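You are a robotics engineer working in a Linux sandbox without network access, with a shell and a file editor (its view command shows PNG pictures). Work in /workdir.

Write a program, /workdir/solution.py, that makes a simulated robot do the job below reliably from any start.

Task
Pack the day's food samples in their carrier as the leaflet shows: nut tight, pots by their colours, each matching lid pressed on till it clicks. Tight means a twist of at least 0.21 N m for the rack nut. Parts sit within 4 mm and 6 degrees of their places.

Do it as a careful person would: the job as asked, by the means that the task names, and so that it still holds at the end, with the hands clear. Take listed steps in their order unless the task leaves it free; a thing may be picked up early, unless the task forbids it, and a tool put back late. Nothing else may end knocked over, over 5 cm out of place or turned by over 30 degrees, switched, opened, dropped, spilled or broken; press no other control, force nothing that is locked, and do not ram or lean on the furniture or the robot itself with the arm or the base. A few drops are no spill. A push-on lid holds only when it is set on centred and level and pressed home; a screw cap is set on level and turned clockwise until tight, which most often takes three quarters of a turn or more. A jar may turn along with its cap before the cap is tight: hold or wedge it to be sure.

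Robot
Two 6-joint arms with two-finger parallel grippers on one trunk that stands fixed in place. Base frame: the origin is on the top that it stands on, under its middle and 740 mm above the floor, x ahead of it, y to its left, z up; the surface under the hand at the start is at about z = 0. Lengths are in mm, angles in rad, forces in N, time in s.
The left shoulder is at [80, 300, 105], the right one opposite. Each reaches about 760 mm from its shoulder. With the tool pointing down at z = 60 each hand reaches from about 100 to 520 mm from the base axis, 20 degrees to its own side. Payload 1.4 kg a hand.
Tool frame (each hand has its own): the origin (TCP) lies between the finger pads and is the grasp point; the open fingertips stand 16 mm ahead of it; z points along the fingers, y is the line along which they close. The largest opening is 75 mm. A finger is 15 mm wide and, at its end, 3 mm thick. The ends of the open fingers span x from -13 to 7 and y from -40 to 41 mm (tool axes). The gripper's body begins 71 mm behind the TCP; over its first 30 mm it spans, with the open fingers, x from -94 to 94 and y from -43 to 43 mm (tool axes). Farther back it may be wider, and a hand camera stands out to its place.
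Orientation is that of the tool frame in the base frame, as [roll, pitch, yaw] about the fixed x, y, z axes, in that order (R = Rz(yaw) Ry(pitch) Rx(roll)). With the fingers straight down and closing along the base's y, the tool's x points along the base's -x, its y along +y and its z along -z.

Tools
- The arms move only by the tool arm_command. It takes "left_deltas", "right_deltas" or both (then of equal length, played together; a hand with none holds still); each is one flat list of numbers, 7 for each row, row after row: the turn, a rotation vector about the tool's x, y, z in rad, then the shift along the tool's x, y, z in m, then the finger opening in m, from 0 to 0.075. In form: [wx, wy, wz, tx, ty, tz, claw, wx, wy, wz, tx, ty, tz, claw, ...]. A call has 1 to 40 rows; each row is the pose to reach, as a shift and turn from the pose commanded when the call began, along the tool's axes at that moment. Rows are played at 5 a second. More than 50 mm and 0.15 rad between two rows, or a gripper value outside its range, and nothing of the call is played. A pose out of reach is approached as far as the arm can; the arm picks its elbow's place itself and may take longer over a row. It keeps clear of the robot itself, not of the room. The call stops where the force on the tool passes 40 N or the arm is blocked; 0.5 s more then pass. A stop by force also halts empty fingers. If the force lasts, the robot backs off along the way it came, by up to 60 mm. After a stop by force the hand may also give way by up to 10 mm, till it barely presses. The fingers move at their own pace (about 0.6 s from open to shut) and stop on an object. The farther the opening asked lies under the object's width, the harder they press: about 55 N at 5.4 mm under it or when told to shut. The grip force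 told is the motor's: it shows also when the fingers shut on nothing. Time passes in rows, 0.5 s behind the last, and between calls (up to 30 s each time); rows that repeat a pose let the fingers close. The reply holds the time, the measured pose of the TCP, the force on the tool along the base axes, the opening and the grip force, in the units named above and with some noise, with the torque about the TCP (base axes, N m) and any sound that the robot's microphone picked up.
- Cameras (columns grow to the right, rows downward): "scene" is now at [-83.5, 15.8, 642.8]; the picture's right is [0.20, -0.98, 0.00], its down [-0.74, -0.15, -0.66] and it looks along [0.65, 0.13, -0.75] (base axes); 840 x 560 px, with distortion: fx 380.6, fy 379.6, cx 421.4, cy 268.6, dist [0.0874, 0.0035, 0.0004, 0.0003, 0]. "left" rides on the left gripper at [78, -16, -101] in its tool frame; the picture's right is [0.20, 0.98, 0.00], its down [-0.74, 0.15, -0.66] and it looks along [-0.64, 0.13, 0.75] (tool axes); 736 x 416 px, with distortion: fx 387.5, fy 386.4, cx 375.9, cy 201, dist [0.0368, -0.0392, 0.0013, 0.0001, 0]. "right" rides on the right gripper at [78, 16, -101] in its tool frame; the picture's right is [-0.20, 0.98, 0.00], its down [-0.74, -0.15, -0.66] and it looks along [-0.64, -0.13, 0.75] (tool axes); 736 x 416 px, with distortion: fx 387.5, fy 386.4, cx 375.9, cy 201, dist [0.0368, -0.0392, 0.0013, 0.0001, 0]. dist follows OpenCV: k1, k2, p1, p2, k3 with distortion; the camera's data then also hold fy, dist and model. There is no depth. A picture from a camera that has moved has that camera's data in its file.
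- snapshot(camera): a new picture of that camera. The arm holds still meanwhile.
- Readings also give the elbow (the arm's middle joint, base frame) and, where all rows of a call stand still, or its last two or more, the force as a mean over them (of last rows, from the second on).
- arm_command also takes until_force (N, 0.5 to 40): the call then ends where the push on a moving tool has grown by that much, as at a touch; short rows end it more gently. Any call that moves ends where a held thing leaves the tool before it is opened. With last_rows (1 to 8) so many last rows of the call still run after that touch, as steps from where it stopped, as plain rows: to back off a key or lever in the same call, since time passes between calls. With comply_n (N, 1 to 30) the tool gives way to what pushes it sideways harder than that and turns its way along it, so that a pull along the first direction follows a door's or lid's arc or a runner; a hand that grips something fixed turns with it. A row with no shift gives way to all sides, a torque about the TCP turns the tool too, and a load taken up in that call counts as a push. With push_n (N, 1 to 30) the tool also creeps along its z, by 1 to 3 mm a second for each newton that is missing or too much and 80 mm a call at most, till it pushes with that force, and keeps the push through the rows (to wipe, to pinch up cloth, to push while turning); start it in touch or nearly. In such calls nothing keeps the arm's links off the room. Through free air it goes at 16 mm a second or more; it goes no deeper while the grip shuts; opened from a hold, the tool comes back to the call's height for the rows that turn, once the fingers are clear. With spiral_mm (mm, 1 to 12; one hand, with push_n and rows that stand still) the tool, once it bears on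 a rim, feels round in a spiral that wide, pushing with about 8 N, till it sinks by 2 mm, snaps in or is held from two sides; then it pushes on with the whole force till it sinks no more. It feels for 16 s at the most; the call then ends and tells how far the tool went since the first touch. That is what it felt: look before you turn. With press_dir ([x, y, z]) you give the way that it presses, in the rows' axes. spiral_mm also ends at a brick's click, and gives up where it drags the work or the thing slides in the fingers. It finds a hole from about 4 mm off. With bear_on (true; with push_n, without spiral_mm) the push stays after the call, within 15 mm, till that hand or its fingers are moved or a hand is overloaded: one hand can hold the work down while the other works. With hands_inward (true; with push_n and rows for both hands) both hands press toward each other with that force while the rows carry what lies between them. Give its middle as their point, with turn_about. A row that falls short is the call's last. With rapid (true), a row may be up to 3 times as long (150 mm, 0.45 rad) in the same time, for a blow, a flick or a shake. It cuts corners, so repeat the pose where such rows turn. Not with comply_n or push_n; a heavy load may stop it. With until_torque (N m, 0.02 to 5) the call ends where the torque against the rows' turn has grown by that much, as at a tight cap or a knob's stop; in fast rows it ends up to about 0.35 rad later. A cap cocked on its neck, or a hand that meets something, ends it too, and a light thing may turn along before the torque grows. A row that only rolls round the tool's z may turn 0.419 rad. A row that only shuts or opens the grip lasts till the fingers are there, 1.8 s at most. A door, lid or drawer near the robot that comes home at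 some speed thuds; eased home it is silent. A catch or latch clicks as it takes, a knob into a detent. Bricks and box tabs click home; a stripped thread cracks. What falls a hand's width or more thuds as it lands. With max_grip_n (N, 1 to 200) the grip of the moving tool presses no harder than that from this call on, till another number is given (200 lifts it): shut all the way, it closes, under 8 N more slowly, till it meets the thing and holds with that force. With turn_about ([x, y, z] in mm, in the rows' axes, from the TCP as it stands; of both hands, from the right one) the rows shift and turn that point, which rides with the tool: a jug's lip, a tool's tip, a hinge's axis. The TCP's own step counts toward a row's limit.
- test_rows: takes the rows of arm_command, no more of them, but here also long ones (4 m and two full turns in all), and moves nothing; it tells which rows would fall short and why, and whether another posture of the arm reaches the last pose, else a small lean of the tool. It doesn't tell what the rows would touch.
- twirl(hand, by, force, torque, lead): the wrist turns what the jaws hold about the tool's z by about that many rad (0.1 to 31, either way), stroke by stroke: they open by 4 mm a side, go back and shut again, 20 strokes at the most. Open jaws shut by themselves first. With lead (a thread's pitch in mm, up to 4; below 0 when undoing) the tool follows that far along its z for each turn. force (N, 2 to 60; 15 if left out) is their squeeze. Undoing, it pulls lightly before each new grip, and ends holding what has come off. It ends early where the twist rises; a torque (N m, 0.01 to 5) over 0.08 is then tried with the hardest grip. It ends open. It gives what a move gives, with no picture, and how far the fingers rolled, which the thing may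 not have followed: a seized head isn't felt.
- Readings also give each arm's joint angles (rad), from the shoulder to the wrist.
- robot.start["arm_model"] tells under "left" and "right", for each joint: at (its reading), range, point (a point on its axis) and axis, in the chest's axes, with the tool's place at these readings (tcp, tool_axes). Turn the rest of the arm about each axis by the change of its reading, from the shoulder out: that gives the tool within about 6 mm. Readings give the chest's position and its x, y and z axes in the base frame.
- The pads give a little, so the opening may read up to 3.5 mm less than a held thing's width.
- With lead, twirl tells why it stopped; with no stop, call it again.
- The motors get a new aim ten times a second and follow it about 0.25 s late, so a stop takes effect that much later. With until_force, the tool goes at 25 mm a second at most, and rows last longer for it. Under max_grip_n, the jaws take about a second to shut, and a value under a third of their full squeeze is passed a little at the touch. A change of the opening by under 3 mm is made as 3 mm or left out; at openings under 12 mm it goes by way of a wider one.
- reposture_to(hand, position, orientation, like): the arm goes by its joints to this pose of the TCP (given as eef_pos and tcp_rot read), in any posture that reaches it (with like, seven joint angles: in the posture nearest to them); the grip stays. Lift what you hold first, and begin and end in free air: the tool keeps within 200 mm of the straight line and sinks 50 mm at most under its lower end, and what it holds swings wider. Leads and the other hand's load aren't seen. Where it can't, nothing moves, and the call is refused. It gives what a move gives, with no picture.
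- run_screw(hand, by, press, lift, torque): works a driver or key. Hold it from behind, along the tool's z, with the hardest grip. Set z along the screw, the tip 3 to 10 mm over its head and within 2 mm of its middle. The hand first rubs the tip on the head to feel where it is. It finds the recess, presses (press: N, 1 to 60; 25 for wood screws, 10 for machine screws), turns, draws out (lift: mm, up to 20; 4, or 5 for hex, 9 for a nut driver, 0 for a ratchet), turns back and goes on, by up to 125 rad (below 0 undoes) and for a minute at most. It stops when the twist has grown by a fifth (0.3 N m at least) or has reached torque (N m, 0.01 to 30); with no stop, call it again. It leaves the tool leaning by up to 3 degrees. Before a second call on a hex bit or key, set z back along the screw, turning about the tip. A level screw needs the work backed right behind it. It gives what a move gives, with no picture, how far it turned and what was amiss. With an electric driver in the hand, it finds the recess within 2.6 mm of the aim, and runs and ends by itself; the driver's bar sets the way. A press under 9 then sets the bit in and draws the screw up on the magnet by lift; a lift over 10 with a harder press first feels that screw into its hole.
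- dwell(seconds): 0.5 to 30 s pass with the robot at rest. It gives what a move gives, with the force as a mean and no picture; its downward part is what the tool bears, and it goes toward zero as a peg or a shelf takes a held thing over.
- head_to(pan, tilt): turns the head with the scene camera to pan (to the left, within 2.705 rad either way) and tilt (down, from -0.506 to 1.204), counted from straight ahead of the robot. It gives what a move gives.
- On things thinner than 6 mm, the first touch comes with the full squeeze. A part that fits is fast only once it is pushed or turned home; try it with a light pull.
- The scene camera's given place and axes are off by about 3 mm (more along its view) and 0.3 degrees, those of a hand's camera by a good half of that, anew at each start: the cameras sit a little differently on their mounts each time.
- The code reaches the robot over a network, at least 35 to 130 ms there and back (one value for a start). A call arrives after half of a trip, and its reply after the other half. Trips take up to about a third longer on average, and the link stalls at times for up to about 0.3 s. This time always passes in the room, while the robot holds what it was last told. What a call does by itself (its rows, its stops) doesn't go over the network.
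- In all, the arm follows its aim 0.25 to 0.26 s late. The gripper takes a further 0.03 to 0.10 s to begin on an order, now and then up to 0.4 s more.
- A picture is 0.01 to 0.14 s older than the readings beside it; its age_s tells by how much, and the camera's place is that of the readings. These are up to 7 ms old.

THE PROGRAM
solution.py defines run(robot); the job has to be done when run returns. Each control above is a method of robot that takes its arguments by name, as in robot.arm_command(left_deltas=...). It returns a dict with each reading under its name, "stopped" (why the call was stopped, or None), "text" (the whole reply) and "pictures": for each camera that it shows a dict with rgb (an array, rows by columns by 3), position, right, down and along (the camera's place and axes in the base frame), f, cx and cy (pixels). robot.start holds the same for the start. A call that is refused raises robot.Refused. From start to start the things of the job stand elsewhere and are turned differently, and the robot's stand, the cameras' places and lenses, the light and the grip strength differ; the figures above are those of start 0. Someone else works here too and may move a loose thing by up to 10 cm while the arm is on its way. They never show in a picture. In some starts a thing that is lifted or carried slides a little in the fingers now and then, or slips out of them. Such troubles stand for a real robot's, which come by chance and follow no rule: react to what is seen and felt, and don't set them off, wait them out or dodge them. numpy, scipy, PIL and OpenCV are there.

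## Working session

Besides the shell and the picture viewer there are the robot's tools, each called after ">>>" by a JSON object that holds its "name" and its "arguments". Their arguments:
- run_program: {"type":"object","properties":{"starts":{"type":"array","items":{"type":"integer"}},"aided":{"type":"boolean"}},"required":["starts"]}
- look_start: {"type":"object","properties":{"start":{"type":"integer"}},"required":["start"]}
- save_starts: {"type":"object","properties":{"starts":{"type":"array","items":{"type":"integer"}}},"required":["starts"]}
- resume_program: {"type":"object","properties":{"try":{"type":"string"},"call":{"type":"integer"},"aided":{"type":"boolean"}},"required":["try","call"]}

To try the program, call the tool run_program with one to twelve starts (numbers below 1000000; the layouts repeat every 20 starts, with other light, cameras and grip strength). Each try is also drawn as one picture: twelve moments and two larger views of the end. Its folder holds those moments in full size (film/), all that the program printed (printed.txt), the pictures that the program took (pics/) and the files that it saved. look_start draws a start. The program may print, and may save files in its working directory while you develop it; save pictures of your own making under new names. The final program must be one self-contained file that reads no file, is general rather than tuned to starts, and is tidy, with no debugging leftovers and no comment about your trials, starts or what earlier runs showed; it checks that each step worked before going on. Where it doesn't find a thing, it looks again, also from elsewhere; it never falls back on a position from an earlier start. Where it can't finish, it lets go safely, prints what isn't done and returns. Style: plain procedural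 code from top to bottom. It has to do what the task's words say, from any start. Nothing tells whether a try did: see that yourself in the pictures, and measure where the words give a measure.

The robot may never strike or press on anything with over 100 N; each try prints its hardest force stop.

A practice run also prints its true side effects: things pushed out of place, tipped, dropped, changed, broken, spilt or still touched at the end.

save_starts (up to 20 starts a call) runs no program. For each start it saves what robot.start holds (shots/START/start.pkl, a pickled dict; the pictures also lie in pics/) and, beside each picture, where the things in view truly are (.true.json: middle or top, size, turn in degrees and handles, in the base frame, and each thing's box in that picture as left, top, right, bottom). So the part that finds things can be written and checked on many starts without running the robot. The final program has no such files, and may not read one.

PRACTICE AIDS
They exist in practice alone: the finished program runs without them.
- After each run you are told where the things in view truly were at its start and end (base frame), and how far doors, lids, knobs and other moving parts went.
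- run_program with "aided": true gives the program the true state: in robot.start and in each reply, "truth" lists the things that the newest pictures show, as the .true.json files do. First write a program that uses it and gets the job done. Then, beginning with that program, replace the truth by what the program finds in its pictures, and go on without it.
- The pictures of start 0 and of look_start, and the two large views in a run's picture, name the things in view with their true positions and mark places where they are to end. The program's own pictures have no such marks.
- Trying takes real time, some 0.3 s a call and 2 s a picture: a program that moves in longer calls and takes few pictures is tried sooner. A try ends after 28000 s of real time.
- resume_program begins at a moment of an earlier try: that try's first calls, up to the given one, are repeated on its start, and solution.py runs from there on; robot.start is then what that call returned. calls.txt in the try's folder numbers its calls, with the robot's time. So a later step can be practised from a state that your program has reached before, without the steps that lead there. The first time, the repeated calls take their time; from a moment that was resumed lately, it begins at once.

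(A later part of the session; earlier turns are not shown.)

```bash
cd /workdir; cat src/d_vision.py
```

```text
# ----------------------------------------------------------------------------------------- seeing

# How much of its outline and colours a thing has to show to count as found at a new place, and at its known one.
CLEAR_MERIT = {'tray': .85, 'carrier': .6, 'pack': .6, 'rack': .6, 'nut': .6, 'pot': .52, 'lid': .72}
FAIR_MERIT = {'tray': .6, 'carrier': .6, 'pack': .6, 'rack': .6, 'nut': .5, 'pot': .5, 'lid': .53, 'fingers': .6}


def bodies(skip=()):
    """All that is known to take up room, as pairs of a pose and the solids in its frame."""
    return [(where(thing), SOLIDS[thing.kind]) for thing in world.things
            if thing.found and not any(thing is other for other in skip)]


def arm_bodies(arm):
    links = where(arm.parent) @ chain(arm, arm.q + error_terms(arm, arm.q, arm.play) @ arm.errors)
    fingers = [links[6] @ np.diag([1, side, 1, 1]) @ pose((0, arm.width / 2, 0)) for side in (-1, 1)]
    return ([(T, FINGER_SOLIDS) for T in fingers] + [(links[6], HAND_SOLIDS)]
            + [(T, [part]) for T, part in zip(links[1:4], arm.solids)])


def hidden(points, eye, blockers, margin):
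    """Which points lie behind one of the bodies, as seen from eye."""
    behind = np.zeros(len(points), bool)
    for T, solids in blockers:
        local = np.c_[np.vstack([points, eye]), np.ones(len(points) + 1)] @ inv(T).T
        for part in solids:
            outside = local @ part.planes.T - margin
            here, there = outside[:-1], outside[-1]
            if there.max() > 0:
                fall = here - there
                crossing = here / np.where(np.abs(fall) < 1e-9, 1e-9, fall)
                enters = np.where(fall >= 0, crossing, 0).max(1)
                behind |= np.maximum(enters, 0) < np.where(fall < 0, crossing, 1).min(1)
    return behind


def develop(camera, picture):
    """A picture made ready for matching."""
    image = cv2.GaussianBlur(np.float32(picture['rgb']), (0, 0), .7)
    soft = cv2.GaussianBlur(image, (0, 0), 1)
    chroma = soft @ np.exp(2j * np.pi * np.arange(3) / 3) / (soft.mean(2) + 8)
    tints = [(np.abs(chroma) > .13) & (np.abs(wrap(np.angle(chroma) - hue)) < (.65 if name == 'food' else .4))
             for name, hue in HUES.items()] + [image.max(2) < .4 * np.percentile(image.max(2), 85)]
    slopes = np.stack([cv2.Sobel(image, -1, *order, scale=1 / 8) for order in ((1, 0), (0, 1))], -1)
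    return Record(camera=camera, lens=picture, image=image, tints=np.dstack(tints), slopes=slopes, maps={},
                  arms=[body for arm in world.arms for body in arm_bodies(arm)])


def project(view, points):
    """Pixels of points given in the camera's frame; those behind the camera land far outside."""
    lens = view.lens
    depth = np.maximum(points[..., 2], 1)
    x, y = points[..., 0] / depth, points[..., 1] / depth
    k1, k2, p1, p2, k3 = lens.get('dist', np.zeros(5))
    r = np.minimum(x * x + y * y, 2.5)
    gain = 1 + r * (k1 + r * (k2 + r * k3))
    return np.stack([lens['cx'] + lens['f'] * (x * gain + 2 * p1 * x * y + p2 * (r + 2 * x * x)),
                     lens['cy'] + lens.get('fy', lens['f']) * (y * gain + p1 * (r + 2 * y * y) + 2 * p2 * x * y)], -1)


def project_edges(view, T, edges):
    """Pixels and outward normals of an outline, for one pose in the camera's frame or for many."""
    pixels = project(view, apply(T, edges[:, :3]))
    along = unit(project(view, apply(T, edges[:, :3] + .3 * edges[:, 3:6])) - pixels)
    return pixels, np.stack([along[..., 1], -along[..., 0]], -1)


def pixel_slopes(view, T, points):
    """How the pixels of points move with a twist of their frame."""
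    small = np.diag(spread(.1, .05))
    moved = project(view, apply(T @ nudge(small), points)) - project(view, apply(T, points))
    return np.moveaxis(moved, 0, -1) / np.diag(small)


def look_up(picture, pixels):
    column = np.clip(pixels[..., 0] + .5, 0, picture.shape[1] - 1).astype(int)
    return picture[np.clip(pixels[..., 1] + .5, 0, picture.shape[0] - 1).astype(int), column]


def in_sight(view, thing, T, points):
    """Which points of a thing at T in the camera's frame show in the picture."""
    eye = where(view.camera)
    local = apply(T, points)
    pixels = project(view, local)
    seen = (local[:, 2] > 20) & np.all((pixels > 4) & (pixels < np.subtract(view.image.shape[1::-1], 5)), 1)
    if thing.kind in SOLIDS:
        for blockers, margin in ((view.arms, 1.5), (bodies([thing]), 1), ([(eye @ T, SOLIDS[thing.kind])], -1.2)):
            seen[seen] = ~hidden(apply(eye, local[seen]), eye[:3, 3], blockers, margin)
    return seen


def visible_outline(view, thing, T):
    """The edges of a thing that should show, and their share of all that face the camera."""
    edges = outline(thing, inv(T)[:3, 3])
    seen = in_sight(view, thing, T, edges[:, :3])
    return edges[seen], seen.mean()


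def edge_map(view, step, blur):
    """Strength and direction of one kind of colour step in each pixel, as complex numbers, spread out."""
    if (step, blur) not in view.maps:
        if (step, 0) not in view.maps:
            slope = view.slopes[..., 0] + 1j * view.slopes[..., 1]
            if STEP_NAMES[step] == 'any':
                sharp = (slope ** 2).sum(2) / ((np.abs(slope) ** 2).sum(2) + 50)
            else:
                slope = -slope @ STEP_WEIGHTS[step]
                sharp = slope / np.sqrt(np.abs(slope) ** 2 + 25)
            sharp[[0, -1]] = sharp[:, [0, -1]] = 0
            view.maps[step, 0] = np.float32(np.dstack([sharp.real, sharp.imag]))
        view.maps[step, blur] = cv2.GaussianBlur(view.maps[step, 0], (0, 0), blur).view(np.complex64)[..., 0]
    return view.maps[step, blur]


def edge_scores(view, poses, edges, blur):
    """How well an outline lies on the picture's edges at each of many poses, to within about blur pixels."""
    pixels, normals = project_edges(view, poses, edges)
    facing = normals[..., 0] - 1j * normals[..., 1]
    blur = 2 ** (round(2 * np.log2(np.clip(blur, .7, 16))) / 2)
    total = np.zeros(len(poses))
    for step in np.unique(edges[:, 9]).astype(int):
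        some = edges[:, 9] == step
        power = 2 if STEP_NAMES[step] == 'any' else 1
        total += (look_up(edge_map(view, step, blur), pixels[:, some]) * facing[:, some] ** power).real.sum(1)
    return total / len(edges)


def tint_matches(view, T, points, tints):
    return look_up(view.tints, project(view, apply(T, points)))[..., np.arange(len(tints)), tints]


def nearest_edges(view, pixels, normals, steps, reach):
    """For each pixel, how far along its normal the best edge within reach lies, and whether there is one."""
    offsets = np.arange(-reach - 1, reach + 1.1, .5)
    along = normals[:, None, ::-1] * (1, -1)
    line_pixels = pixels[:, None] + offsets[:, None] * normals[:, None]
    profile = np.mean([cv2.remap(view.image, np.float32(line_pixels + side * along), None, cv2.INTER_LINEAR,
                                 borderMode=cv2.BORDER_REPLICATE) for side in (-1, 0, 1)], 0)
    change = profile[:, :-2] - profile[:, 2:]
    weights = STEP_WEIGHTS[steps.astype(int)]
    strength = np.where(weights.any(1)[:, None], np.einsum('nsk,nk->ns', change, weights), norm(change, axis=2))
    before, here, after, offsets = strength[:, :-2], strength[:, 1:-1], strength[:, 2:], offsets[2:-2]
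    merit = np.sqrt(np.maximum(here, 0)) * np.exp(-(offsets / reach) ** 2)
    merit *= (here >= before) & (here > after) & (here > 4)
    best = np.arange(len(pixels)), merit.argmax(1)
    shift = .25 * (before - after)[best] / np.minimum((before - 2 * here + after)[best], -1e-6)
    return offsets[best[1]] + np.clip(shift, -.5, .5), merit[best] > 0


def rough_scores(view, poses, edges, spots, blur):
    """How well a thing's outline and colours agree with the picture at each of many poses."""
    scores = blur * edge_scores(view, poses, edges[::len(edges) // 90 + 1], blur)
    return scores + .5 * tint_matches(view, poses, *spots).mean(1) if len(spots[1]) else scores


def pixel_scatter(view, T, points, cov):
    slopes = pixel_slopes(view, T, points)
    return np.sqrt(np.einsum('nak,kl,nal->', slopes, cov, slopes) / len(points) / 2)


def visible_patches(view, thing, T):
    points, tints = patches(thing, inv(T)[:3, 3])
    seen = in_sight(view, thing, T, points)
    return points[seen], tints[seen]


def rough_twist(view, thing, T, edges, cov):
    """The twist within cov that lays an outline best on the picture, by ever narrower random draws."""
    scatter = pixel_scatter(view, T, edges[:, :3], cov)
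    values, vectors = np.linalg.eigh(cov)
    root = vectors * np.sqrt(np.maximum(values, 0))
    best, size, spots = np.zeros((1, 6)), 1.2, visible_patches(view, thing, T)
    while size * scatter > 1.5:
        count = int(np.clip(8 * (size * scatter) ** 2, 300, 6000))
        draws = np.vstack([best, best[np.arange(count) % len(best)] + size * world.random.normal(size=(count, 6))])
        scores = rough_scores(view, T @ nudge(draws @ root.T), edges, spots, np.clip(size * scatter / 5, 1, 8))
        best = draws[np.argsort(-scores * np.exp(-np.sum(draws ** 2, 1) / 120))[:10]]
        size *= .4
    return root @ best[0]


def match(view, thing, T, cov):
    """Fit a thing's outline to a picture, near the pose T in the camera's frame; None if too little shows."""
    edges, share = visible_outline(view, thing, T)
    if len(edges) < 14:
        return None
    twist = rough_twist(view, thing, T, edges, cov)
    for turn, reach in enumerate((4, 3, 3, 2, 2, 2)):
        at = T @ nudge(twist)
        if turn % 3 == 0:
            edges, share = visible_outline(view, thing, at)
        if len(edges) < 14:
            return None
        pixels, normals = project_edges(view, at, edges)
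        misses, exists = nearest_edges(view, pixels, normals, edges[:, 9], reach)
        slopes = np.einsum('na,nak->nk', normals, pixel_slopes(view, at, edges[:, :3]))
        weights = exists / (1 + (misses / (.3 * reach)) ** 2) ** (1 if reach > 2 else 2)
        weights *= 4 * min(1, 16 / max(weights.sum(), 1))
        information, pull = (slopes.T * weights) @ slopes, (slopes.T * weights) @ misses
        twist = np.linalg.solve(np.eye(6) + cov @ information, cov @ (pull + information @ twist))
    points, tints = visible_patches(view, thing, at)
    right = tint_matches(view, at, points, tints)
    coloured = min([right[tints == tint].mean() for tint in set(tints) if np.sum(tints == tint) > 2] + [.5])
    merit = np.mean(exists & (np.abs(misses) < .9)) * (.5 + coloured)
    return Record(T=at, twist=twist, information=information, pull=pull, share=share, merit=merit)


def settled(thing, poses, heights):
    """Upright poses, raised and tilted to where a thing would come to rest on a map of heights."""
    foot = skin(SOLIDS[thing.kind])
    foot = foot[foot[:, 2] < .1]
    cells = map_cells(apply(poses, foot))
    ground = np.maximum(heights[cells[..., 0], cells[..., 1]], 2) - poses[:, 2, 3:]
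    slopes = np.zeros((len(poses), 3))
    for step in np.geomspace(.2, .01, 24):
        slopes += step * unit(foot[(ground - slopes @ foot.T).argmax(1)])
    steepness = norm(slopes, axis=1, keepdims=True)
    rest = pose(np.outer((ground - slopes @ foot.T).max(1), UP), unit(np.cross(slopes, UP)) * np.arctan(steepness))
    return (poses @ rest)[steepness[:, 0] < .9]


def facing(poses, eye):
    """Poses of a round thing, each turned about its axis till its x points to the eye."""
    x, y, _ = apply(inv(poses), [eye])[:, 0].T
    return poses @ pose(turn=np.outer(np.arctan2(y, x), UP))


def stances(thing, places, eye, fallen):
    """For each way in which a thing may stand, its poses at all the places.

    It is upright at its usual height; if it has fallen, it rests on whatever lies there, and a pot may be on its side.
    """
    if thing.kind in SYMMETRY:
        yaws = np.arange(0, SYMMETRY[thing.kind], (2 if thing.kind == 'tray' else 6) * DEG)
        stacks = [pose(places, yaw * UP) for yaw in yaws]
    else:
        stacks = [facing(pose(places), eye)]
    if fallen:
        heights = height_map(bodies([thing]))
        stacks = [settled(thing, poses, heights) for poses in stacks]
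    if fallen and thing.kind == 'pot':
        stacks += [facing(pose(places, yaw * UP) @ ON_ITS_SIDE, eye) for yaw in np.arange(0, 360, 12) * DEG]
    return stacks


def likely_poses(view, thing, middle, radius, fallen=False):
    """The few poses in the room, within radius of a point, where a picture most suggests a thing."""
    camera = where(view.camera)
    eye, pitch = camera[:3, 3], 7 if thing.kind in SYMMETRY else 3
    places = np.mgrid[90:600:pitch, -500:500:pitch, 0:1].reshape(3, -1).T + UP * REST_HEIGHT[thing.kind]
    places = places[norm(places[:, :2] - middle[:2], axis=1) < radius]
    pixels = project(view, apply(inv(camera), places))
    places = places[np.all((pixels > 0) & (pixels < view.image.shape[1::-1]), 1)]
    if not len(places):
        return []
    blur = max(1, .45 * pitch * view.lens['f'] / np.median(norm(eye - places, axis=1)))
    poses, scores = [np.zeros((0, 4, 4))], [[]]
    for some in filter(len, stances(thing, places, eye, fallen)):
        usual_eye = np.array([1, 1, 5e3]) if thing.kind in SYMMETRY else np.median(apply(inv(some), [eye])[:, 0], 0)
        edges, spots = outline(thing, usual_eye), patches(thing, usual_eye)
        if len(spots[1]):
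            some = some[tint_matches(view, inv(camera) @ some, *spots).mean(1) > .3]
        poses.append(some)
        scores.append(rough_scores(view, inv(camera) @ some, edges, spots, blur))
    poses = np.concatenate(poses)[np.argsort(-np.concatenate(scores))[:4000]]
    for other in world.things:
        beside = not fallen and other.parent is None and 'tray' not in (thing.kind, other.kind)
        if other.found and other is not thing and (beside or other.kind == thing.kind):
            apart = norm(poses[:, :2, 3] - where(other)[:2, 3], axis=1)
            poses = poses[apart > .75 * (HALF_WIDTH[thing.kind] + HALF_WIDTH[other.kind])]
    for place in thing.not_at:
        poses = poses[norm(poses[:, :2, 3] - place, axis=1) > 12]
    best = []
    while len(poses) and len(best) < 6:
        best.append(poses[0])
        poses = poses[norm(poses[:, :2, 3] - poses[0, :2, 3], axis=1) > 14]
    return best


def search(view, thing, guesses, lift):
    """Try guesses at the pose of a thing, whose height may be off by about lift; take it in if it shows clearly."""
    attach(thing, None)
    cov, last, fits = np.diag(spread((3, 3, 1 + lift), (.5 + .7 * lift, .5 + .7 * lift, 3)) ** 2), thing.T, []
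    for T in guesses:
        thing.T = T  # what stands on it goes along, and hides the right parts of it
        fit = match(view, thing, inv(where(view.camera)) @ T, cov)
        if (fit and fit.share > (.3 if thing is world.carrier else .45) and fit.merit > CLEAR_MERIT[thing.kind]
                and (thing.kind != 'pot' or band_shows(inv(fit.T)[:3, 3]))):
            fits.append((fit, T))
    thing.T = last
    if fits:
        fit, thing.T = max(fits, key=lambda pair: pair[0].merit * pair[0].share ** .3)
        thing.sure &= thing.found and norm((thing.T - last)[:3, 3]) < 12
        thing.found = True
        world.cov[thing.columns] = world.cov[:, thing.columns] = 0
        loosen(thing, spread((20, 20, lift), (.7 * lift, .7 * lift, 10)))
        correct(thing, view.camera, fit.T, fit.information, fit.pull)
    return bool(fits)


def search_upright(view, thing, middle=(0, 0), radius=1e3, lift=.5):
    return search(view, thing, likely_poses(view, thing, middle, radius), lift)


def search_fallen(view, thing, point):
    """Look for a thing that may have fallen at a point, or may stand anywhere else."""
    guesses = likely_poses(view, thing, point, 130, fallen=True) + likely_poses(view, thing, point, 1e3)
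    return search(view, thing, guesses, 7)


def least_share(thing):
    """How much of its outline a thing has to show to be judged; of the rack in the carrier, a hole or two will do."""
    return .085 if thing is world.rack and thing.parent is world.carrier else .25


def agrees(thing, fit):
    return fit is not None and fit.share > .8 * least_share(thing) and fit.merit > FAIR_MERIT[thing.kind]


def leeway(thing):
    """The covariance of how far a thing may have got unseen: little in the carrier; in a hand it may slide and sway."""
    if thing.parent is None:
        return np.diag(spread((5, 5, 3), (3, 3, 4)) ** 2)
    if stands_on(thing.parent, world.carrier):
        return np.diag(spread(1.5, 1.5) ** 2)
    swing = adjoint(inv(thing.T))[:, 4] * 8 * DEG
    return np.diag(spread((5, 5, 1 + HOLDS[thing.kind].slide / 3), (3, 3, 4)) ** 2) + np.outer(swing, swing)


def search_in_hand(view, thing, T):
    """A clear fit of a held thing that has slid or swung far from its pose T in the camera's frame; else None."""
    hold, fits = HOLDS[thing.kind], []
    pad = inv(thing.T) @ pose((0, 0, FINGERTIP - hold.pad))
    for slide, swing in itertools.product(np.linspace(0, hold.slide, 3), np.arange(-45, 46, 15) * DEG):
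        guess = T @ pad @ pose(turn=(0, swing, 0)) @ inv(pad) @ pose(-slide * UP)
        fit = match(view, thing, guess, np.diag(spread(3.5, 3.5) ** 2))
        if agrees(thing, fit) and fit.merit > .7:
            fit.twist = twist_of(inv(T) @ fit.T)
            fits.append(fit)
    return max(fits, key=lambda fit: fit.merit, default=None)


def follow(view, thing):
    """Correct the filter from how a thing shows near its known place: True, False if it isn't there, None if hidden."""
    T, H = relate(thing, view.camera)
    cov = H @ world.cov @ H.T
    edges, share = visible_outline(view, thing, T)
    if share < least_share(thing) or len(edges) < 14:
        return None
    if thing.kind not in ('carrier', 'fingers') and pixel_scatter(view, T, edges[:, :3], cov) > 20:
        return None
    fit = match(view, thing, T, cov + np.diag(spread(.4, .2) ** 2))
    if (not agrees(thing, fit) or fit.merit < .75) and thing.kind != 'fingers':
        wider = match(view, thing, T, cov + leeway(thing))
        if agrees(thing, wider) and (fit is None or wider.merit > fit.merit + .08):
            fit = wider
    if any(thing is arm.held for arm in world.arms) and (fit is None or fit.merit < .6):
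        fit = search_in_hand(view, thing, T) or fit
    if not agrees(thing, fit):
        return False
    if view.camera is world.scene and norm(fit.twist[:3]) < 6:
        return True  # the head's pictures repeat their errors, so they count only where something has changed
    surprise = fit.twist @ np.linalg.solve(np.eye(6) + fit.information @ cov, fit.information @ fit.twist)
    if surprise > 30 and thing.kind != 'fingers':
        world.cov[thing.columns, thing.columns] += np.outer(fit.twist, fit.twist) + np.diag(spread(.3, .1) ** 2)
    correct(thing, view.camera, fit.T, fit.information, fit.pull)
    return True


def take_picture(camera):
    return develop(camera, world.robot.snapshot(camera=camera.name)['pictures'][camera.name])


def take_in(view):
    """Correct the filter from all known things in a picture; view.shows tells which were there."""
    hand = view.camera.parent
    if hand.kind == 'hand' and hand.held is None and hand.width > 70:
        follow(view, hand.fingers)
    view.shows = {}
    for thing in world.things:
        if thing.found:
            view.shows[thing.name] = follow(view, thing)
            thing.sure |= hand.kind == 'hand' and bool(view.shows[thing.name])
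            view.arms = [body for arm in world.arms for body in arm_bodies(arm)]
    return view


def look(camera):
    return take_in(take_picture(camera))
```

```bash
cd /workdir; cat src/e_move.py src/f_plan.py
```

```text
# ----------------------------------------------------------------------------------------- moving

# Where a descent begins, beside its line: so the joints that it doesn't use always come from one side.
SIDESTEP = np.array([.015, -.03, 0, 0, .03, .03])
RUN_UP = 24.0


def tool_pose(point, heading, lean):
    """The tool at a point with its camera behind it as seen along heading, and its tips leaning that way."""
    heading, lean = np.asarray(heading, float)[..., None], np.asarray(lean, float)[..., None]
    return pose(point, heading * UP) @ pose(turn=(np.pi - lean) * (0, 1, 0))


def heading_of(T):
    return np.arctan2(-T[..., 0, 1], T[..., 1, 1])


def ready_pose(arm, direction):
    """The tool held high and clear of the arm, in a direction from its foot."""
    return tool_pose(arm.foot[:3, 3] + 270 * spoke(direction) + 190 * UP, direction, .25)


def spoke(angle):
    return np.stack([np.cos(angle), np.sin(angle), np.zeros_like(angle)], -1)


def bearing(arm, point):
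    """The direction and the distance of a point from the arm's foot."""
    x, y = point[:2] - arm.foot[:2, 3]
    return np.arctan2(y, x), np.hypot(x, y)


def raised(T, height):
    return pose(np.multiply.outer(height, UP)) @ T


def readings_for(arm, T):
    """The joint readings at which the tool truly is at T, or at each of several poses."""
    true = joints_for(arm, inv(where(arm.parent)) @ T)
    last = np.nan_to_num(true.reshape(-1, 6)[-1])
    return true - error_terms(arm, last, arm.play) @ arm.errors


def slack(arm, q):
    """The least distance of the joints from their limits; negative where they can't take these angles."""
    return np.nan_to_num(np.minimum(q - arm.limits[:, 0], arm.limits[:, 1] - q).min(-1), nan=-1)


def within_reach(arm, poses):
    """Tool poses tipped outward as little as the joints need, and by how much; inf where no tipping helps."""
    tips = np.arange(0, 41, 2) * DEG
    axes = unit(np.cross(poses[:, :3, 3] - arm.foot[:3, 3], UP))
    tipped = pose(poses[:, None, :3, 3], axes[:, None] * tips[:, None])
    tipped[..., :3, :3] = tipped[..., :3, :3] @ poses[:, None, :3, :3]
    fits = slack(arm, readings_for(arm, tipped)) > .05
    first = fits.argmax(1)
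    return tipped[np.arange(len(poses)), first], np.where(fits.any(1), tips[first], np.inf)


def joint_path(arm, poses):
    poses, tips = within_reach(arm, poses)
    if np.isinf(tips).any():
        raise Setback('out of reach')
    return readings_for(arm, poses)


def order(control, **arguments):
    """Call one of the robot's moving controls and take in its readings."""
    try:
        reply = control(**arguments)
    except world.robot.Refused as refusal:
        raise Setback(f'the robot refused: {refusal}') from None
    for arm in world.arms:
        note_joints(arm, joints_for(arm, inv(arm.foot) @ read_pose(reply, arm.name)))
        arm.width = reply[arm.name + '_width']
    world.snaps += 'snap' in str(reply.get('heard'))
    return reply


def in_steps(arm, q, waypoints, mm, rad):
    """Joint angles from q through the waypoints, so close that the tool moves at most mm and rad between two."""
    rows = []
    for goal in waypoints:
        tools = chain(arm, np.linspace(q, goal, 4))[6]
        steps = twist_of(inv(tools[:-1]) @ tools[1:])
        count = 3 * max(norm(steps[:, :3], axis=1).max() / mm, norm(steps[:, 3:], axis=1).max() / rad)
        rows += list(np.linspace(q, goal, int(count) + 2)[1:])
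        q = goal
    return rows


def rows_for(arm, commands):
    """Joint commands as the robot takes them: rows of the tool's turn and shift from its commanded pose."""
    rows = twist_of(inv(chain(arm, arm.command)[6]) @ chain(arm, commands)[6])
    rows = np.c_[rows[:, 3:], rows[:, :3] / 1e3, np.full(len(rows), arm.opening / 1e3)]
    return {arm.name + '_deltas': rows.ravel().tolist()}


def play(arm, commands, **options):
    """Play joint commands as rows of the tool's pose.  After a stop, the commanded pose is known only roughly."""
    commands = in_steps(arm, arm.command, np.clip(commands, *(arm.limits + (.005, -.005)).T), 47, .14)
    while True:
        some, commands = commands[:40], commands[40:]
        reply = order(world.robot.arm_command, **rows_for(arm, some), **options)
        arm.command = some[-1]
        if reply['stopped'] or 'out of reach' in reply['text']:
            arm.command, arm.tracked = arm.q.copy(), False
            raise Setback(reply['stopped'] or 'the arm fell short')
        if not commands:
            return reply


def take_command(arm, q):
    """Set the commanded pose outright, in free air, so that it is known again."""
    T = arm.foot @ chain(arm, q)[6]
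    order(world.robot.reposture_to, hand=arm.name, position=T[:3, 3].tolist(),
          orientation=Rotation.from_matrix(T[:3, :3]).as_euler('xyz').tolist())
    arm.command, arm.tracked = q.copy(), True


def drive(arm, waypoints):
    """Go through joint waypoints, a row each at least, leading each joint by as much as friction makes it trail."""
    commands, way, anchor = [], np.zeros(6), arm.q
    for row in in_steps(arm, arm.q, waypoints, 35, .11):
        moves = np.abs(row - anchor) > 2.5e-3
        way, anchor = np.where(moves, np.sign(row - anchor), way), np.where(moves, row, anchor)
        commands.append(row + arm.trim + way * LAGS)
    arm.play = np.where(way == 0, arm.play, way)
    return play(arm, commands + [commands[-1]] * 2 + [waypoints[-1] + arm.trim])


def shift_up(arm, height):
    """Go straight up, or down."""
    drive(arm, joint_path(arm, raised(where(arm), np.linspace(0, height, int(abs(height) / 10) + 2)[1:])))


def come_down(arm, T, clear, last):
    """Lower the tool steadily to the height last over T, from a run-up over the height where all is still clear.

    Small steps make the joints stick and jump, but such a descent comes out the same each time.
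    """
    now, top = where(arm), clear + RUN_UP
    rise = raised(now, np.arange(10, T[2, 3] + top - now[2, 3], 10))
    heights = np.r_[top, np.linspace(top, last, int((top - last) / 4) + 2)]
    path = joint_path(arm, np.concatenate([rise, raised(T, heights)]))
    path[len(rise):] += np.clip((heights - top) / (.8 * RUN_UP) + 1, 0, 1)[:, None] * SIDESTEP
    drive(arm, path)
    return path[-1]


def free_lag(arm, T):
    """How far above its aim friction alone may leave the tool; that grows with the reach."""
    return 4 + max(bearing(arm, T[:3, 3])[1] - 370, 0) / 12


def rehearse(arm, aim, clear, last, tolerance, check):
    """Come down in free air and look, till the tool gets to where aim() wants it; learn from each miss."""
    for gain, room in ((1, 10), (.8, 4), (.6, 4), (.5, 4), (.5, 4)):
        goal = come_down(arm, aim(), clear, last)
        lag = where(arm)[:3, 3] - raised(aim(), last)[:3, 3]
        if max(lag[2], norm(lag[:2])) > free_lag(arm, aim()) + room:
            raise Setback('something is in the way')
        arm.trim = np.clip(arm.trim + gain * np.clip(goal - arm.q, -.02, .02), -.03, .03)
        check()
        miss = where(arm)[:3, 3] - raised(aim(), last)[:3, 3]
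        if norm(miss * (1, 1, .4)) < tolerance:
            return
    if norm(miss * (1, 1, .4)) > tolerance + 2.5:
        raise Setback('the hand keeps missing its aim')


def press(arm, q, point, force):
    """From the joint angles q, press a point of the tool straight down, by bending each joint as far as that takes."""
    twists = joint_twists(where(arm.parent) @ chain(arm, q))
    bends = -force * 1e-3 * (twists[2] + np.cross(twists[3:].T, point)[:, 2]) / STIFFNESS
    return play(arm, [(arm.command + q + arm.trim + bends) / 2] + [q + arm.trim + bends] * 3)


def set_fingers(arm, opening, squeeze=200):
    arm.opening = opening
    play(arm, [arm.command] * 4, max_grip_n=squeeze)


# --------------------------------------------------------------------------------------- planning

# How each kind is held.  tips: the fingertips' least height over its foot; pad: how far behind them it is gripped;
# slide: how far it can slide down in the fingers; entry: how high over its seat it may first touch;
# give: by how many degrees it may be tipped there; sway: and on the way.
HOLDS = {
    'pack': Record(width=50.0, top=22, tips=8.5, pad=7.5, slide=9, opening=68, squeeze=50, entry=40, give=8, sway=30),
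    'rack': Record(width=21.8, top=41, tips=9.5, pad=14.5, slide=26, opening=46, squeeze=60, entry=55, give=0, sway=20),
    'nut': Record(width=26.9, top=14, tips=2.0, pad=6.0, slide=8, opening=42, squeeze=40, entry=7, give=0, sway=30),
    'pot': Record(width=45.5, top=66, tips=35.5, pad=14.5, slide=26, opening=62, squeeze=25, entry=23, give=4, sway=15),
    'lid': Record(width=50.1, top=12, tips=1.5, pad=5.5, slide=6, opening=64, squeeze=30, entry=7, give=0, sway=30),
}
# The table as a map of heights: its corner, the size of a cell, the margins kept round things and what each costs.
MAP_CORNER, MAP_CELL, MAP_SHAPE = np.array([-200, -760]), 2, (480, 760)
MARGINS, MARGIN_COSTS = (2, 5, 8, 12), np.array([10, 3, 1, .3])
GOOD_COST, HOPELESS_COST = 6, 45
# Points of the right hand that the robot keeps this far from that arm's shoulder.
BULGES = np.array([(75, 20, -77), (82, 13, -106), (20, 0, -45), (-2, 49, -45), (-2, -49, -45), (-78, 49, -52),
                   (-78, -49, -52)])
SHOULDER_GAP = 61
# Farther from its foot than this, an arm is too soft to press well.
PRESSING_REACH = 500


def map_cells(points):
    return np.clip(np.rint((points[..., :2] - MAP_CORNER) / MAP_CELL), 0, np.subtract(MAP_SHAPE, 1)).astype(np.int32)


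def paint(heights, corners, height):
    cv2.fillConvexPoly(heights, cv2.convexHull(np.ascontiguousarray(map_cells(corners)[:, ::-1])), float(height))


def height_map(some_bodies):
    heights = np.zeros(MAP_SHAPE, np.float32)
    parts = [apply(T, part.corners) for T, solids in some_bodies for part in solids]
    for corners in sorted(parts, key=lambda corners: corners[:, 2].max()):
        paint(heights, corners, corners[:, 2].max())
    return heights


def map_surroundings(skip=()):
    """Heights to keep above outside the job's own things: baskets beside them, the leaflet behind them."""
    corners = np.vstack([apply(T, part.corners) for T, solids in bodies(skip) for part in solids])
    outside = np.ones(MAP_SHAPE, np.uint8)
    paint(outside, np.vstack([corners] + [arm.foot[:3, 3] for arm in world.arms]), 0)
    beside = np.clip(4 * (MAP_CELL * cv2.distanceTransform(outside, cv2.DIST_L2, 3) - 12), 0, 105)
    behind = 6 * (MAP_CORNER[0] + MAP_CELL * np.arange(MAP_SHAPE[0]) - corners[:, 0].max() - 15)
    return np.float32(np.maximum(beside, behind[:, None]))


def other_arm(arm):
    return world.right if arm is world.left else world.left


def nearest_arm(point):
    return min(world.arms, key=lambda arm: bearing(arm, point)[1])


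def terrain(arm, skip=()):
    """Maps of heights for a hand to keep above: things with each margin, surroundings, own shoulder, other posts."""
    things = height_map(bodies(skip))
    shoulder = height_map([(arm.foot, [drum(74, 0, 125), drum(56, 0, 165)])])
    posts = height_map([(np.eye(4), [drum(55, 0, 700)]), (other_arm(arm).foot, [drum(110, 0, 450)])])
    sizes = [2 * round(margin / MAP_CELL) + 1 for margin in MARGINS]
    disks = [cv2.getStructuringElement(cv2.MORPH_ELLIPSE, (size, size)) for size in sizes]
    maps = [cv2.dilate(things, disk) + .3 * margin for disk, margin in zip(disks, MARGINS)]
    return np.dstack(maps + [world.surroundings, shoulder, posts])


def hand_points(openings, thing=None, T=None):
    """Points all over the hand at each of the openings, and over a thing that it holds at T, in the tool's frame."""
    finger = np.vstack([FINGER_SKIN + (0, opening / 2, 0) for opening in openings])
    load = [apply(T, skin(SOLIDS[thing.kind]))] if thing else []
    return np.vstack([finger, finger * (1, -1, 1), HAND_SKIN[HAND_SKIN[:, 2] > -136]] + load)


def intrusion(maps, poses, points):
    """How far points, at each of several poses, reach down into each map."""
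    points = apply(poses, points)
    cells = map_cells(points)
    depths = (maps[cells[..., 0], cells[..., 1]] - np.float32(points[..., 2:])).max(1)
    return Record(things=depths[:, :-3], around=depths[:, -3], room=depths[:, :-2].max(1), shoulder=depths[:, -2],
                  posts=depths[:, -1])


def shoulder_room(arm, poses):
    """How much nearer to the arm's own shoulder the robot would let the hand come at each pose."""
    links = chain(arm, np.nan_to_num(readings_for(arm, poses)))
    gaps = apply(links[6], BULGES * (1, -arm.side, 1)) - links[1][:, None, :3, 3]
    return np.hypot(norm(gaps[..., :2], axis=-1), np.maximum(gaps[..., 2], 0)).min(1) - SHOULDER_GAP


def arc(arm, start, goal, tuck):
    """Tool poses from start to goal round the arm's foot, drawn in by tuck, turning the way that the wrist can."""
    (a0, r0), (a1, r1) = bearing(arm, start[:3, 3]), bearing(arm, goal[:3, 3])
    turn = a1 - a0 + wrap(heading_of(goal) - a1) - wrap(heading_of(start) - a0)
    rest = twist_of(inv(start) @ pose(turn=-turn * UP) @ goal)[3:]
    count = (abs(a1 - a0) * max(r0, r1) + abs(r1 - r0) + 2 * abs(tuck)) / 20 + (abs(turn) + norm(rest)) / .15
    share = np.linspace(0, 1, int(count) + 2)
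    eased = (1 - np.cos(np.pi * share)) / 2
    reach = np.maximum(r0 + share * (r1 - r0) - tuck * np.sin(np.pi * share), min(r0, r1, 200))
    poses = pose(turn=np.outer(eased * turn, UP)) @ pose_of((0, 0, 0), start[:3, :3]) @ pose(turn=np.outer(eased, rest))
    poses[:, :3, 3] = arm.foot[:3, 3] + reach[:, None] * spoke(a0 + eased * (a1 - a0))
    poses[:, 2, 3] = start[2, 3] + share * (goal[2, 3] - start[2, 3])
    return poses


def route(arm, start, goal, points, maps, hold=None):
    """The tool's way from start to goal: straight up, across above all that is near, straight down.

    Where the joints allow it, the way is high enough even for a thing that slides down in the fingers.
    """
    ways, full_gap = [], hold.slide + 8 if hold else 14
    for tuck, gap in itertools.product((0, 45, 90, -60), {14, full_gap}):
        across = level = arc(arm, start, goal, tuck)
        for _ in range(3):
            depths = intrusion(maps, across, points)
            heights = across[:, 2, 3] + np.maximum(depths.room + gap, 0)
            heights = np.minimum(np.maximum.accumulate(np.r_[heights[1:], 0]).clip(heights[0]),
                                 np.maximum.accumulate(np.r_[0, heights[:-1]][::-1])[::-1].clip(heights[-1]))
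            across, tips = within_reach(arm, raised(level, heights - level[:, 2, 3]))
        up, down = (np.arange(0, height - end[2, 3], 12) for height, end in ((heights[0], start), (heights[-1], goal)))
        poses = np.concatenate([raised(start, up[1:]), across, raised(goal, down[::-1])])
        steady = not hold or tips.max() <= hold.sway * DEG
        cost = 3 * tips.max() + 2 * (not steady) + heights.max() / 100 + abs(tuck) / 200 + (full_gap - gap) / 15
        cost += np.sum(depths.posts > 0) + np.sum(depths.shoulder > 0) / 3 + np.sum(shoulder_room(arm, across) < 8)
        ways.append(Record(poses=poses, steady=steady, cost=cost))
    return min(ways, key=lambda way: way.cost)


def travel(arm, goal):
    """Take the hand, and what it holds, to a pose or as near to it as the joints allow."""
    points = hand_points([max(arm.opening, arm.width)], arm.held, arm.held and arm.held.T)
    goal = within_reach(arm, goal[None])[0][0]
    way = route(arm, where(arm), goal, points, terrain(arm, [arm.held]), arm.held and HOLDS[arm.held.kind])
    drive(arm, joint_path(arm, way.poses))
    if not arm.tracked:
        take_command(arm, arm.command)


def lies(thing):
    return bool(tilt_of(where(thing)) > 60 * DEG)


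def grasps(thing):
    """The ways to hold a thing, as poses of the tool in its frame, each with its cost; the best come first.

    Low things may also be taken near their top, for where the tray's rim leaves no room beside them.
    A pot on its side is taken aslant from its mouth, so that the hand can stand it up.
    """
    hold = HOLDS[thing.kind]
    if lies(thing):
        return [(tool_pose((0, 0, 53), 0, lean * DEG) @ pose((0, 0, pad - FINGERTIP)), (13 - pad) / 5)
                for pad in (13, 7) for lean in (52, 62, -45, -55, 90, -90, 110, -110)]
    shifts = np.arange(-54, 55, 6) if thing.kind == 'pack' else [0]
    headings = np.arange(0, 180, 15) * DEG if thing.kind == 'rack' else [0]
    lifts = (0, 6) if hold.tips < 6 else [0]
    ways = []
    for lean, shift, heading, lift in itertools.product(np.arange(-30, 41, 5) * DEG, shifts, headings, lifts):
        tips, pad = hold.tips + lift + 5.4 * abs(np.sin(lean)), hold.pad - lift / 2
        grasp = tool_pose((shift, 0, tips + pad * np.cos(lean)), heading, lean) @ pose((0, 0, pad - FINGERTIP))
        cost = 3 * abs(lean) + abs(shift) / 60 + max(abs(shift) - 36, 0) / 8
        ways.append((grasp, cost + lift / 4 + max(6.5 - hold.top + tips, 0) ** 2 / 2))
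    return sorted(ways, key=lambda way: way[1])


def seat_on(parent, T):
    """A place for a thing: the pose T on another thing, or in the room."""
    return Record(parent=parent, T=T)


def place_of(seat):
    return where(seat.parent) @ seat.T


def on_pot(seat):
    return seat.parent is not None and seat.parent.kind == 'pot'


def turned(thing, place, grasp):
    """The tool's poses that hold a thing at a place, turned every way in which the thing is the same."""
    first = 0 if thing.kind in SYMMETRY else np.arctan2(place[2, 1], place[2, 0])
    turns = first + np.arange(0, 2 * np.pi - .01, SYMMETRY.get(thing.kind, 15 * DEG))
    return place @ pose(turn=np.outer(turns, UP)) @ grasp


def tool_for(thing, place, grasp, planned):
    """Of all those ways, the pose that comes nearest to a planned one."""
    change = inv(place) @ planned @ inv(grasp)
    turn = np.arctan2(change[1, 0] - change[0, 1], change[0, 0] + change[1, 1])
    if thing.kind in SYMMETRY:
        turn -= wrap(turn, SYMMETRY[thing.kind])
    return place @ pose(turn=turn * UP) @ grasp


def pose_costs(arm, poses, clear, give, points, maps):
    """How poorly each tool pose suits the joints and the room, from the height clear down; failures tell, too."""
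    tips = [within_reach(arm, raised(poses, height))[1] for height in (0, clear, clear + RUN_UP)]
    q = np.nan_to_num(readings_for(arm, raised(poses, clear)))
    costs = np.where(tips[1] > give * DEG, np.inf, 30 * tips[0] + 15 * tips[1] + 8 * tips[2])
    costs += 6 * np.clip(.2 - slack(arm, q), 0, .2) + .3 * np.abs(q[:, 5]) + 3 * np.maximum(.3 - q[:, 2], 0)
    costs += max(bearing(arm, poses[0, :3, 3])[1] - 440, 0) / 60 + 15 * np.abs(poses[:, 2, 1])
    costs += np.maximum(14 - shoulder_room(arm, poses), 0) ** 3 / 100
    for failed in world.failures:
        costs += 3 * np.exp(-np.sum((twist_of(inv(failed) @ poses) / spread(20, 20)) ** 2, 1))
    some = np.isfinite(costs)
    depths = intrusion(maps, poses[some], points)
    costs[some] += (depths.things > 0) @ MARGIN_COSTS
    costs[some] += (3, .06, 1) @ np.maximum([depths.things[:, 0], depths.around, depths.posts], 0)
    return costs


def choose_plan(thing, seat):
    """The best arm, grasp and headings to take a thing to a seat; None if there is none."""
    hold, give, plans = HOLDS[thing.kind], 4 if lies(thing) else 12, []
    maps = {arm.name: terrain(arm, [thing]) for arm in world.arms}
    for (grasp, cost), arm, opening in itertools.product(grasps(thing), world.arms, (hold.opening, hold.width + 7)):
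        cost += .25 * (hold.opening - opening)
        if on_pot(seat):
            cost += max(bearing(arm, place_of(seat)[:3, 3])[1] - PRESSING_REACH, 0) / 6
        limit = min([plan.cost + 1 for plan in plans] + [HOPELESS_COST]) - cost
        if limit < 0 or bearing(arm, where(thing)[:3, 3])[1] > 620:
            continue
        points = hand_points(np.arange(opening, hold.width, -6))
        picks, puts = turned(thing, where(thing), grasp), turned(thing, place_of(seat), grasp)
        pick_costs = pose_costs(arm, picks, hold.top - hold.tips + 6, give, points, maps[arm.name])
        if pick_costs.min() > limit:
            continue
        put_costs = pose_costs(arm, puts, hold.entry + 5, hold.give, points, maps[arm.name])
        for pick, put in itertools.product(np.argsort(pick_costs)[:2], np.argsort(put_costs)[:2]):
            if pick_costs[pick] + put_costs[put] < limit:
                plans.append(Record(thing=thing, arm=arm, grasp=grasp, opening=opening, seat=seat, pick=picks[pick],
                                    put=puts[put], cost=cost + pick_costs[pick] + put_costs[put]))
    for plan in sorted(plans, key=lambda plan: plan.cost)[:20]:
        points = hand_points([hold.width], thing, inv(plan.grasp))
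        if route(plan.arm, plan.pick, raised(plan.put, hold.entry + 5), points, maps[plan.arm.name], hold).steady:
            return plan
    return None
```

```bash
cd /workdir; cat src/g_find.py
```

```text
# ---------------------------------------------------------------------------------------- finding

def park(arm):
    """Swing an arm aside, out of the head's view and the other arm's way."""
    goal = ready_pose(arm, arm.side)
    if norm(where(arm)[:3, 3] - goal[:3, 3]) > 60:
        travel(arm, goal)


def hover(arm, point, turn):
    """Point a hand's camera at a point from a safe place, turned from the arm's direction as nearly as asked."""
    direction, distance = bearing(arm, point)
    backs, turns, drops = np.reshape(np.meshgrid(np.arange(10, 281, 30), np.arange(-7, 8) * .3, (0, 40)), (3, -1))
    headings = direction + turn + turns
    leans = np.maximum(backs - 100, 0) / 300 + max(distance - 400, 0) / 500
    places = (*point[:2], 170) - np.outer(drops, UP) - backs[:, None] * spoke(headings)
    goals, tips = within_reach(arm, tool_pose(places, headings, leans))
    depths = intrusion(terrain(arm, [arm.held]), goals, hand_points([arm.opening]))
    costs = np.max([depths.room + 10, depths.shoulder + 10, depths.posts, 20 - shoulder_room(arm, goals)], 0).clip(0)
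    sight = unit(apply(inv(goals @ arm.mount), [point])[:, 0])
    costs += 100 * np.maximum(np.abs(sight[:, 1]) - .28, 0) + 10 * tips
    costs += 5 * np.abs(turns) + np.abs(backs - 100) / 40 + drops / 10
    costs += np.maximum(180 - norm(places[:, :2] - arm.foot[:2, 3], axis=1), 0) / 8
    if costs.min() < 60:
        travel(arm, goals[costs.argmin()])


def look_at(arm, point, turn):
    hover(arm, point, turn)
    return look(arm.camera)


def take_stock(view, things):
    """Give up on those things that a picture shows not to be where they were taken to be, and look for them in it."""
    for thing in things:
        thing.found &= view.shows.get(thing.name) is not False
    for thing in things:
        if not thing.found:
            search_upright(view, thing)


def steady_look(camera, moved):
    """Look with a hand's camera while the head sees nothing move; else a move would be put down to the arm's errors."""
    while len(moved) < 5:
        view, moves = take_picture(camera), keep_track(world.scene)
        if not moves:
            return take_in(view)
        moved += moves
    raise Setback('the cameras disagree')


def survey():
    """Raise the hands, find all things from the head, and learn each arm's errors from a few views of them."""
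    for arm in world.arms:
        take_command(arm, joints_for(arm, inv(arm.foot) @ ready_pose(arm, 0.0)))
        drive(arm, [arm.command + (arm.side, 0, 0, 0, 0, 0)])
    for _ in range(2):
        view = look(world.scene)
        take_stock(view, world.things[:-1])
        if all(thing.found for thing in world.things[:-1]):
            break
    groups = ([world.rack, *world.packs], [*world.lids.values(), *world.pots.values(), world.nut], [world.carrier])
    places = [[where(thing)[:3, 3] for thing in group if thing.found] for group in groups]
    if not all(places):
        raise Setback('the parts are not in sight')
    middles = [np.mean(some, 0) for some in places]
    search_upright(view, world.tray, middles[1], 70)
    world.surroundings, moved = map_surroundings(), []
    for arm in world.arms:
        own = np.argmin([bearing(arm, middle)[1] for middle in middles[:2]])
        for number, turn in ((2, 0), (own, .6), (own, -.6), (2, .6), (2, -.6)):
            hover(arm, middles[number], turn)
            view = steady_look(arm.camera, moved)
            if number == own:
                take_stock(view, groups[own])
        park(arm)
    for thing in world.things[:-1]:
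        if not thing.found:
            find(thing)
    if not world.tray.found:
        search_upright(look(world.scene), world.tray, middles[1], 70)
    world.surroundings = map_surroundings()


def get_bearings(robot):
    """Set up and survey, from scratch again if that goes wrong."""
    for _ in range(3):
        set_up(robot)
        try:
            return survey()
        except Setback as setback:
            print(setback)
    raise Setback('the work place cannot be made out')


def look_closely(point, turn):
    arm = nearest_arm(point)
    park(other_arm(arm))
    return look_at(arm, point, turn)


def is_there(thing):
    """Whether a thing's place is known.  A new place is checked from close by; outside the work area it has to show."""
    answers = [look_closely(where(thing)[:3, 3], turn).shows[thing.name]
               for turn in (.5, -.5) if thing.found and not thing.sure]
    place = where(thing)[:2, 3]
    if answers and not thing.sure and (False in answers or world.surroundings[tuple(map_cells(place))] > 0):
        thing.not_at.append(place)
        thing.found = False
    return thing.found


def find(thing):
    """Look for a thing that has been lost: from the head, and then all over the table with the hands' cameras."""
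    for arm in world.arms:
        park(arm)
    last = where(thing)[:3, 3]
    if search_fallen(look(world.scene), thing, last) and is_there(thing):
        return
    points = [np.array([x, y, 0.0]) for x in (190, 380) for y in (-300, -100, 100, 300)]
    if last[0] > 90:
        points.append(last)
    points.sort(key=lambda point: norm(point - last))
    for point, turn in itertools.product(points, (.4, -.4)):
        if search_fallen(look_closely(point, turn), thing, last) and is_there(thing):
            return
    thing.not_at, thing.T = [], pose(last)
    raise Setback(f'the {thing.name} is nowhere to be seen')


def lose(thing, why):
    """Give up on where a thing is, so that it is looked for anew."""
    attach(thing, None)
    thing.found = False
    raise Setback(why)


def is_missed(view, thing):
    """Whether a picture misses a thing at its place, going by the thing and by all that stands on it."""
    answers = [view.shows.get(other.name) for other in world.things if stands_on(other, thing)]
    return not view.shows[thing.name] and answers.count(False) > answers.count(True)


def keep_track(camera, needed=None):
    """Take a picture, find again the loose things that it misses, and return those that have moved.

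    It is a setback if the needed thing is gone.
    """
    places = [(thing, where(thing)[:3, 3]) for thing in world.things[:-1]
              if thing.found and (thing.parent is None or thing is needed)]
    view = look(camera)
    for thing, place in places:
        if is_missed(view, thing) and not search_upright(view, thing, place, 130, 2.5) and thing is needed:
            overview = look(world.scene)
            if thing is not world.carrier:
                thing.not_at.append(place[:2])
            elif overview.shows[thing.name]:
                continue
            if not search_upright(overview, thing, place, 130, 2.5):
                lose(thing, f'the {thing.name} has gone')
    return [thing for thing, place in places if norm(where(thing)[:3, 3] - place) > 12]


def see_where_it_stays(arm, thing):
    """Find a thing again that has just been let go, from other sides if need be."""
    if look(arm.camera).shows[thing.name]:
        return
    for turn in (0, .7, -.7):
        loosen(thing, spread(3, 4))
        if look_at(arm, where(thing)[:3, 3], turn).shows[thing.name]:
            return
    lose(thing, f'the {thing.name} did not stay')
```

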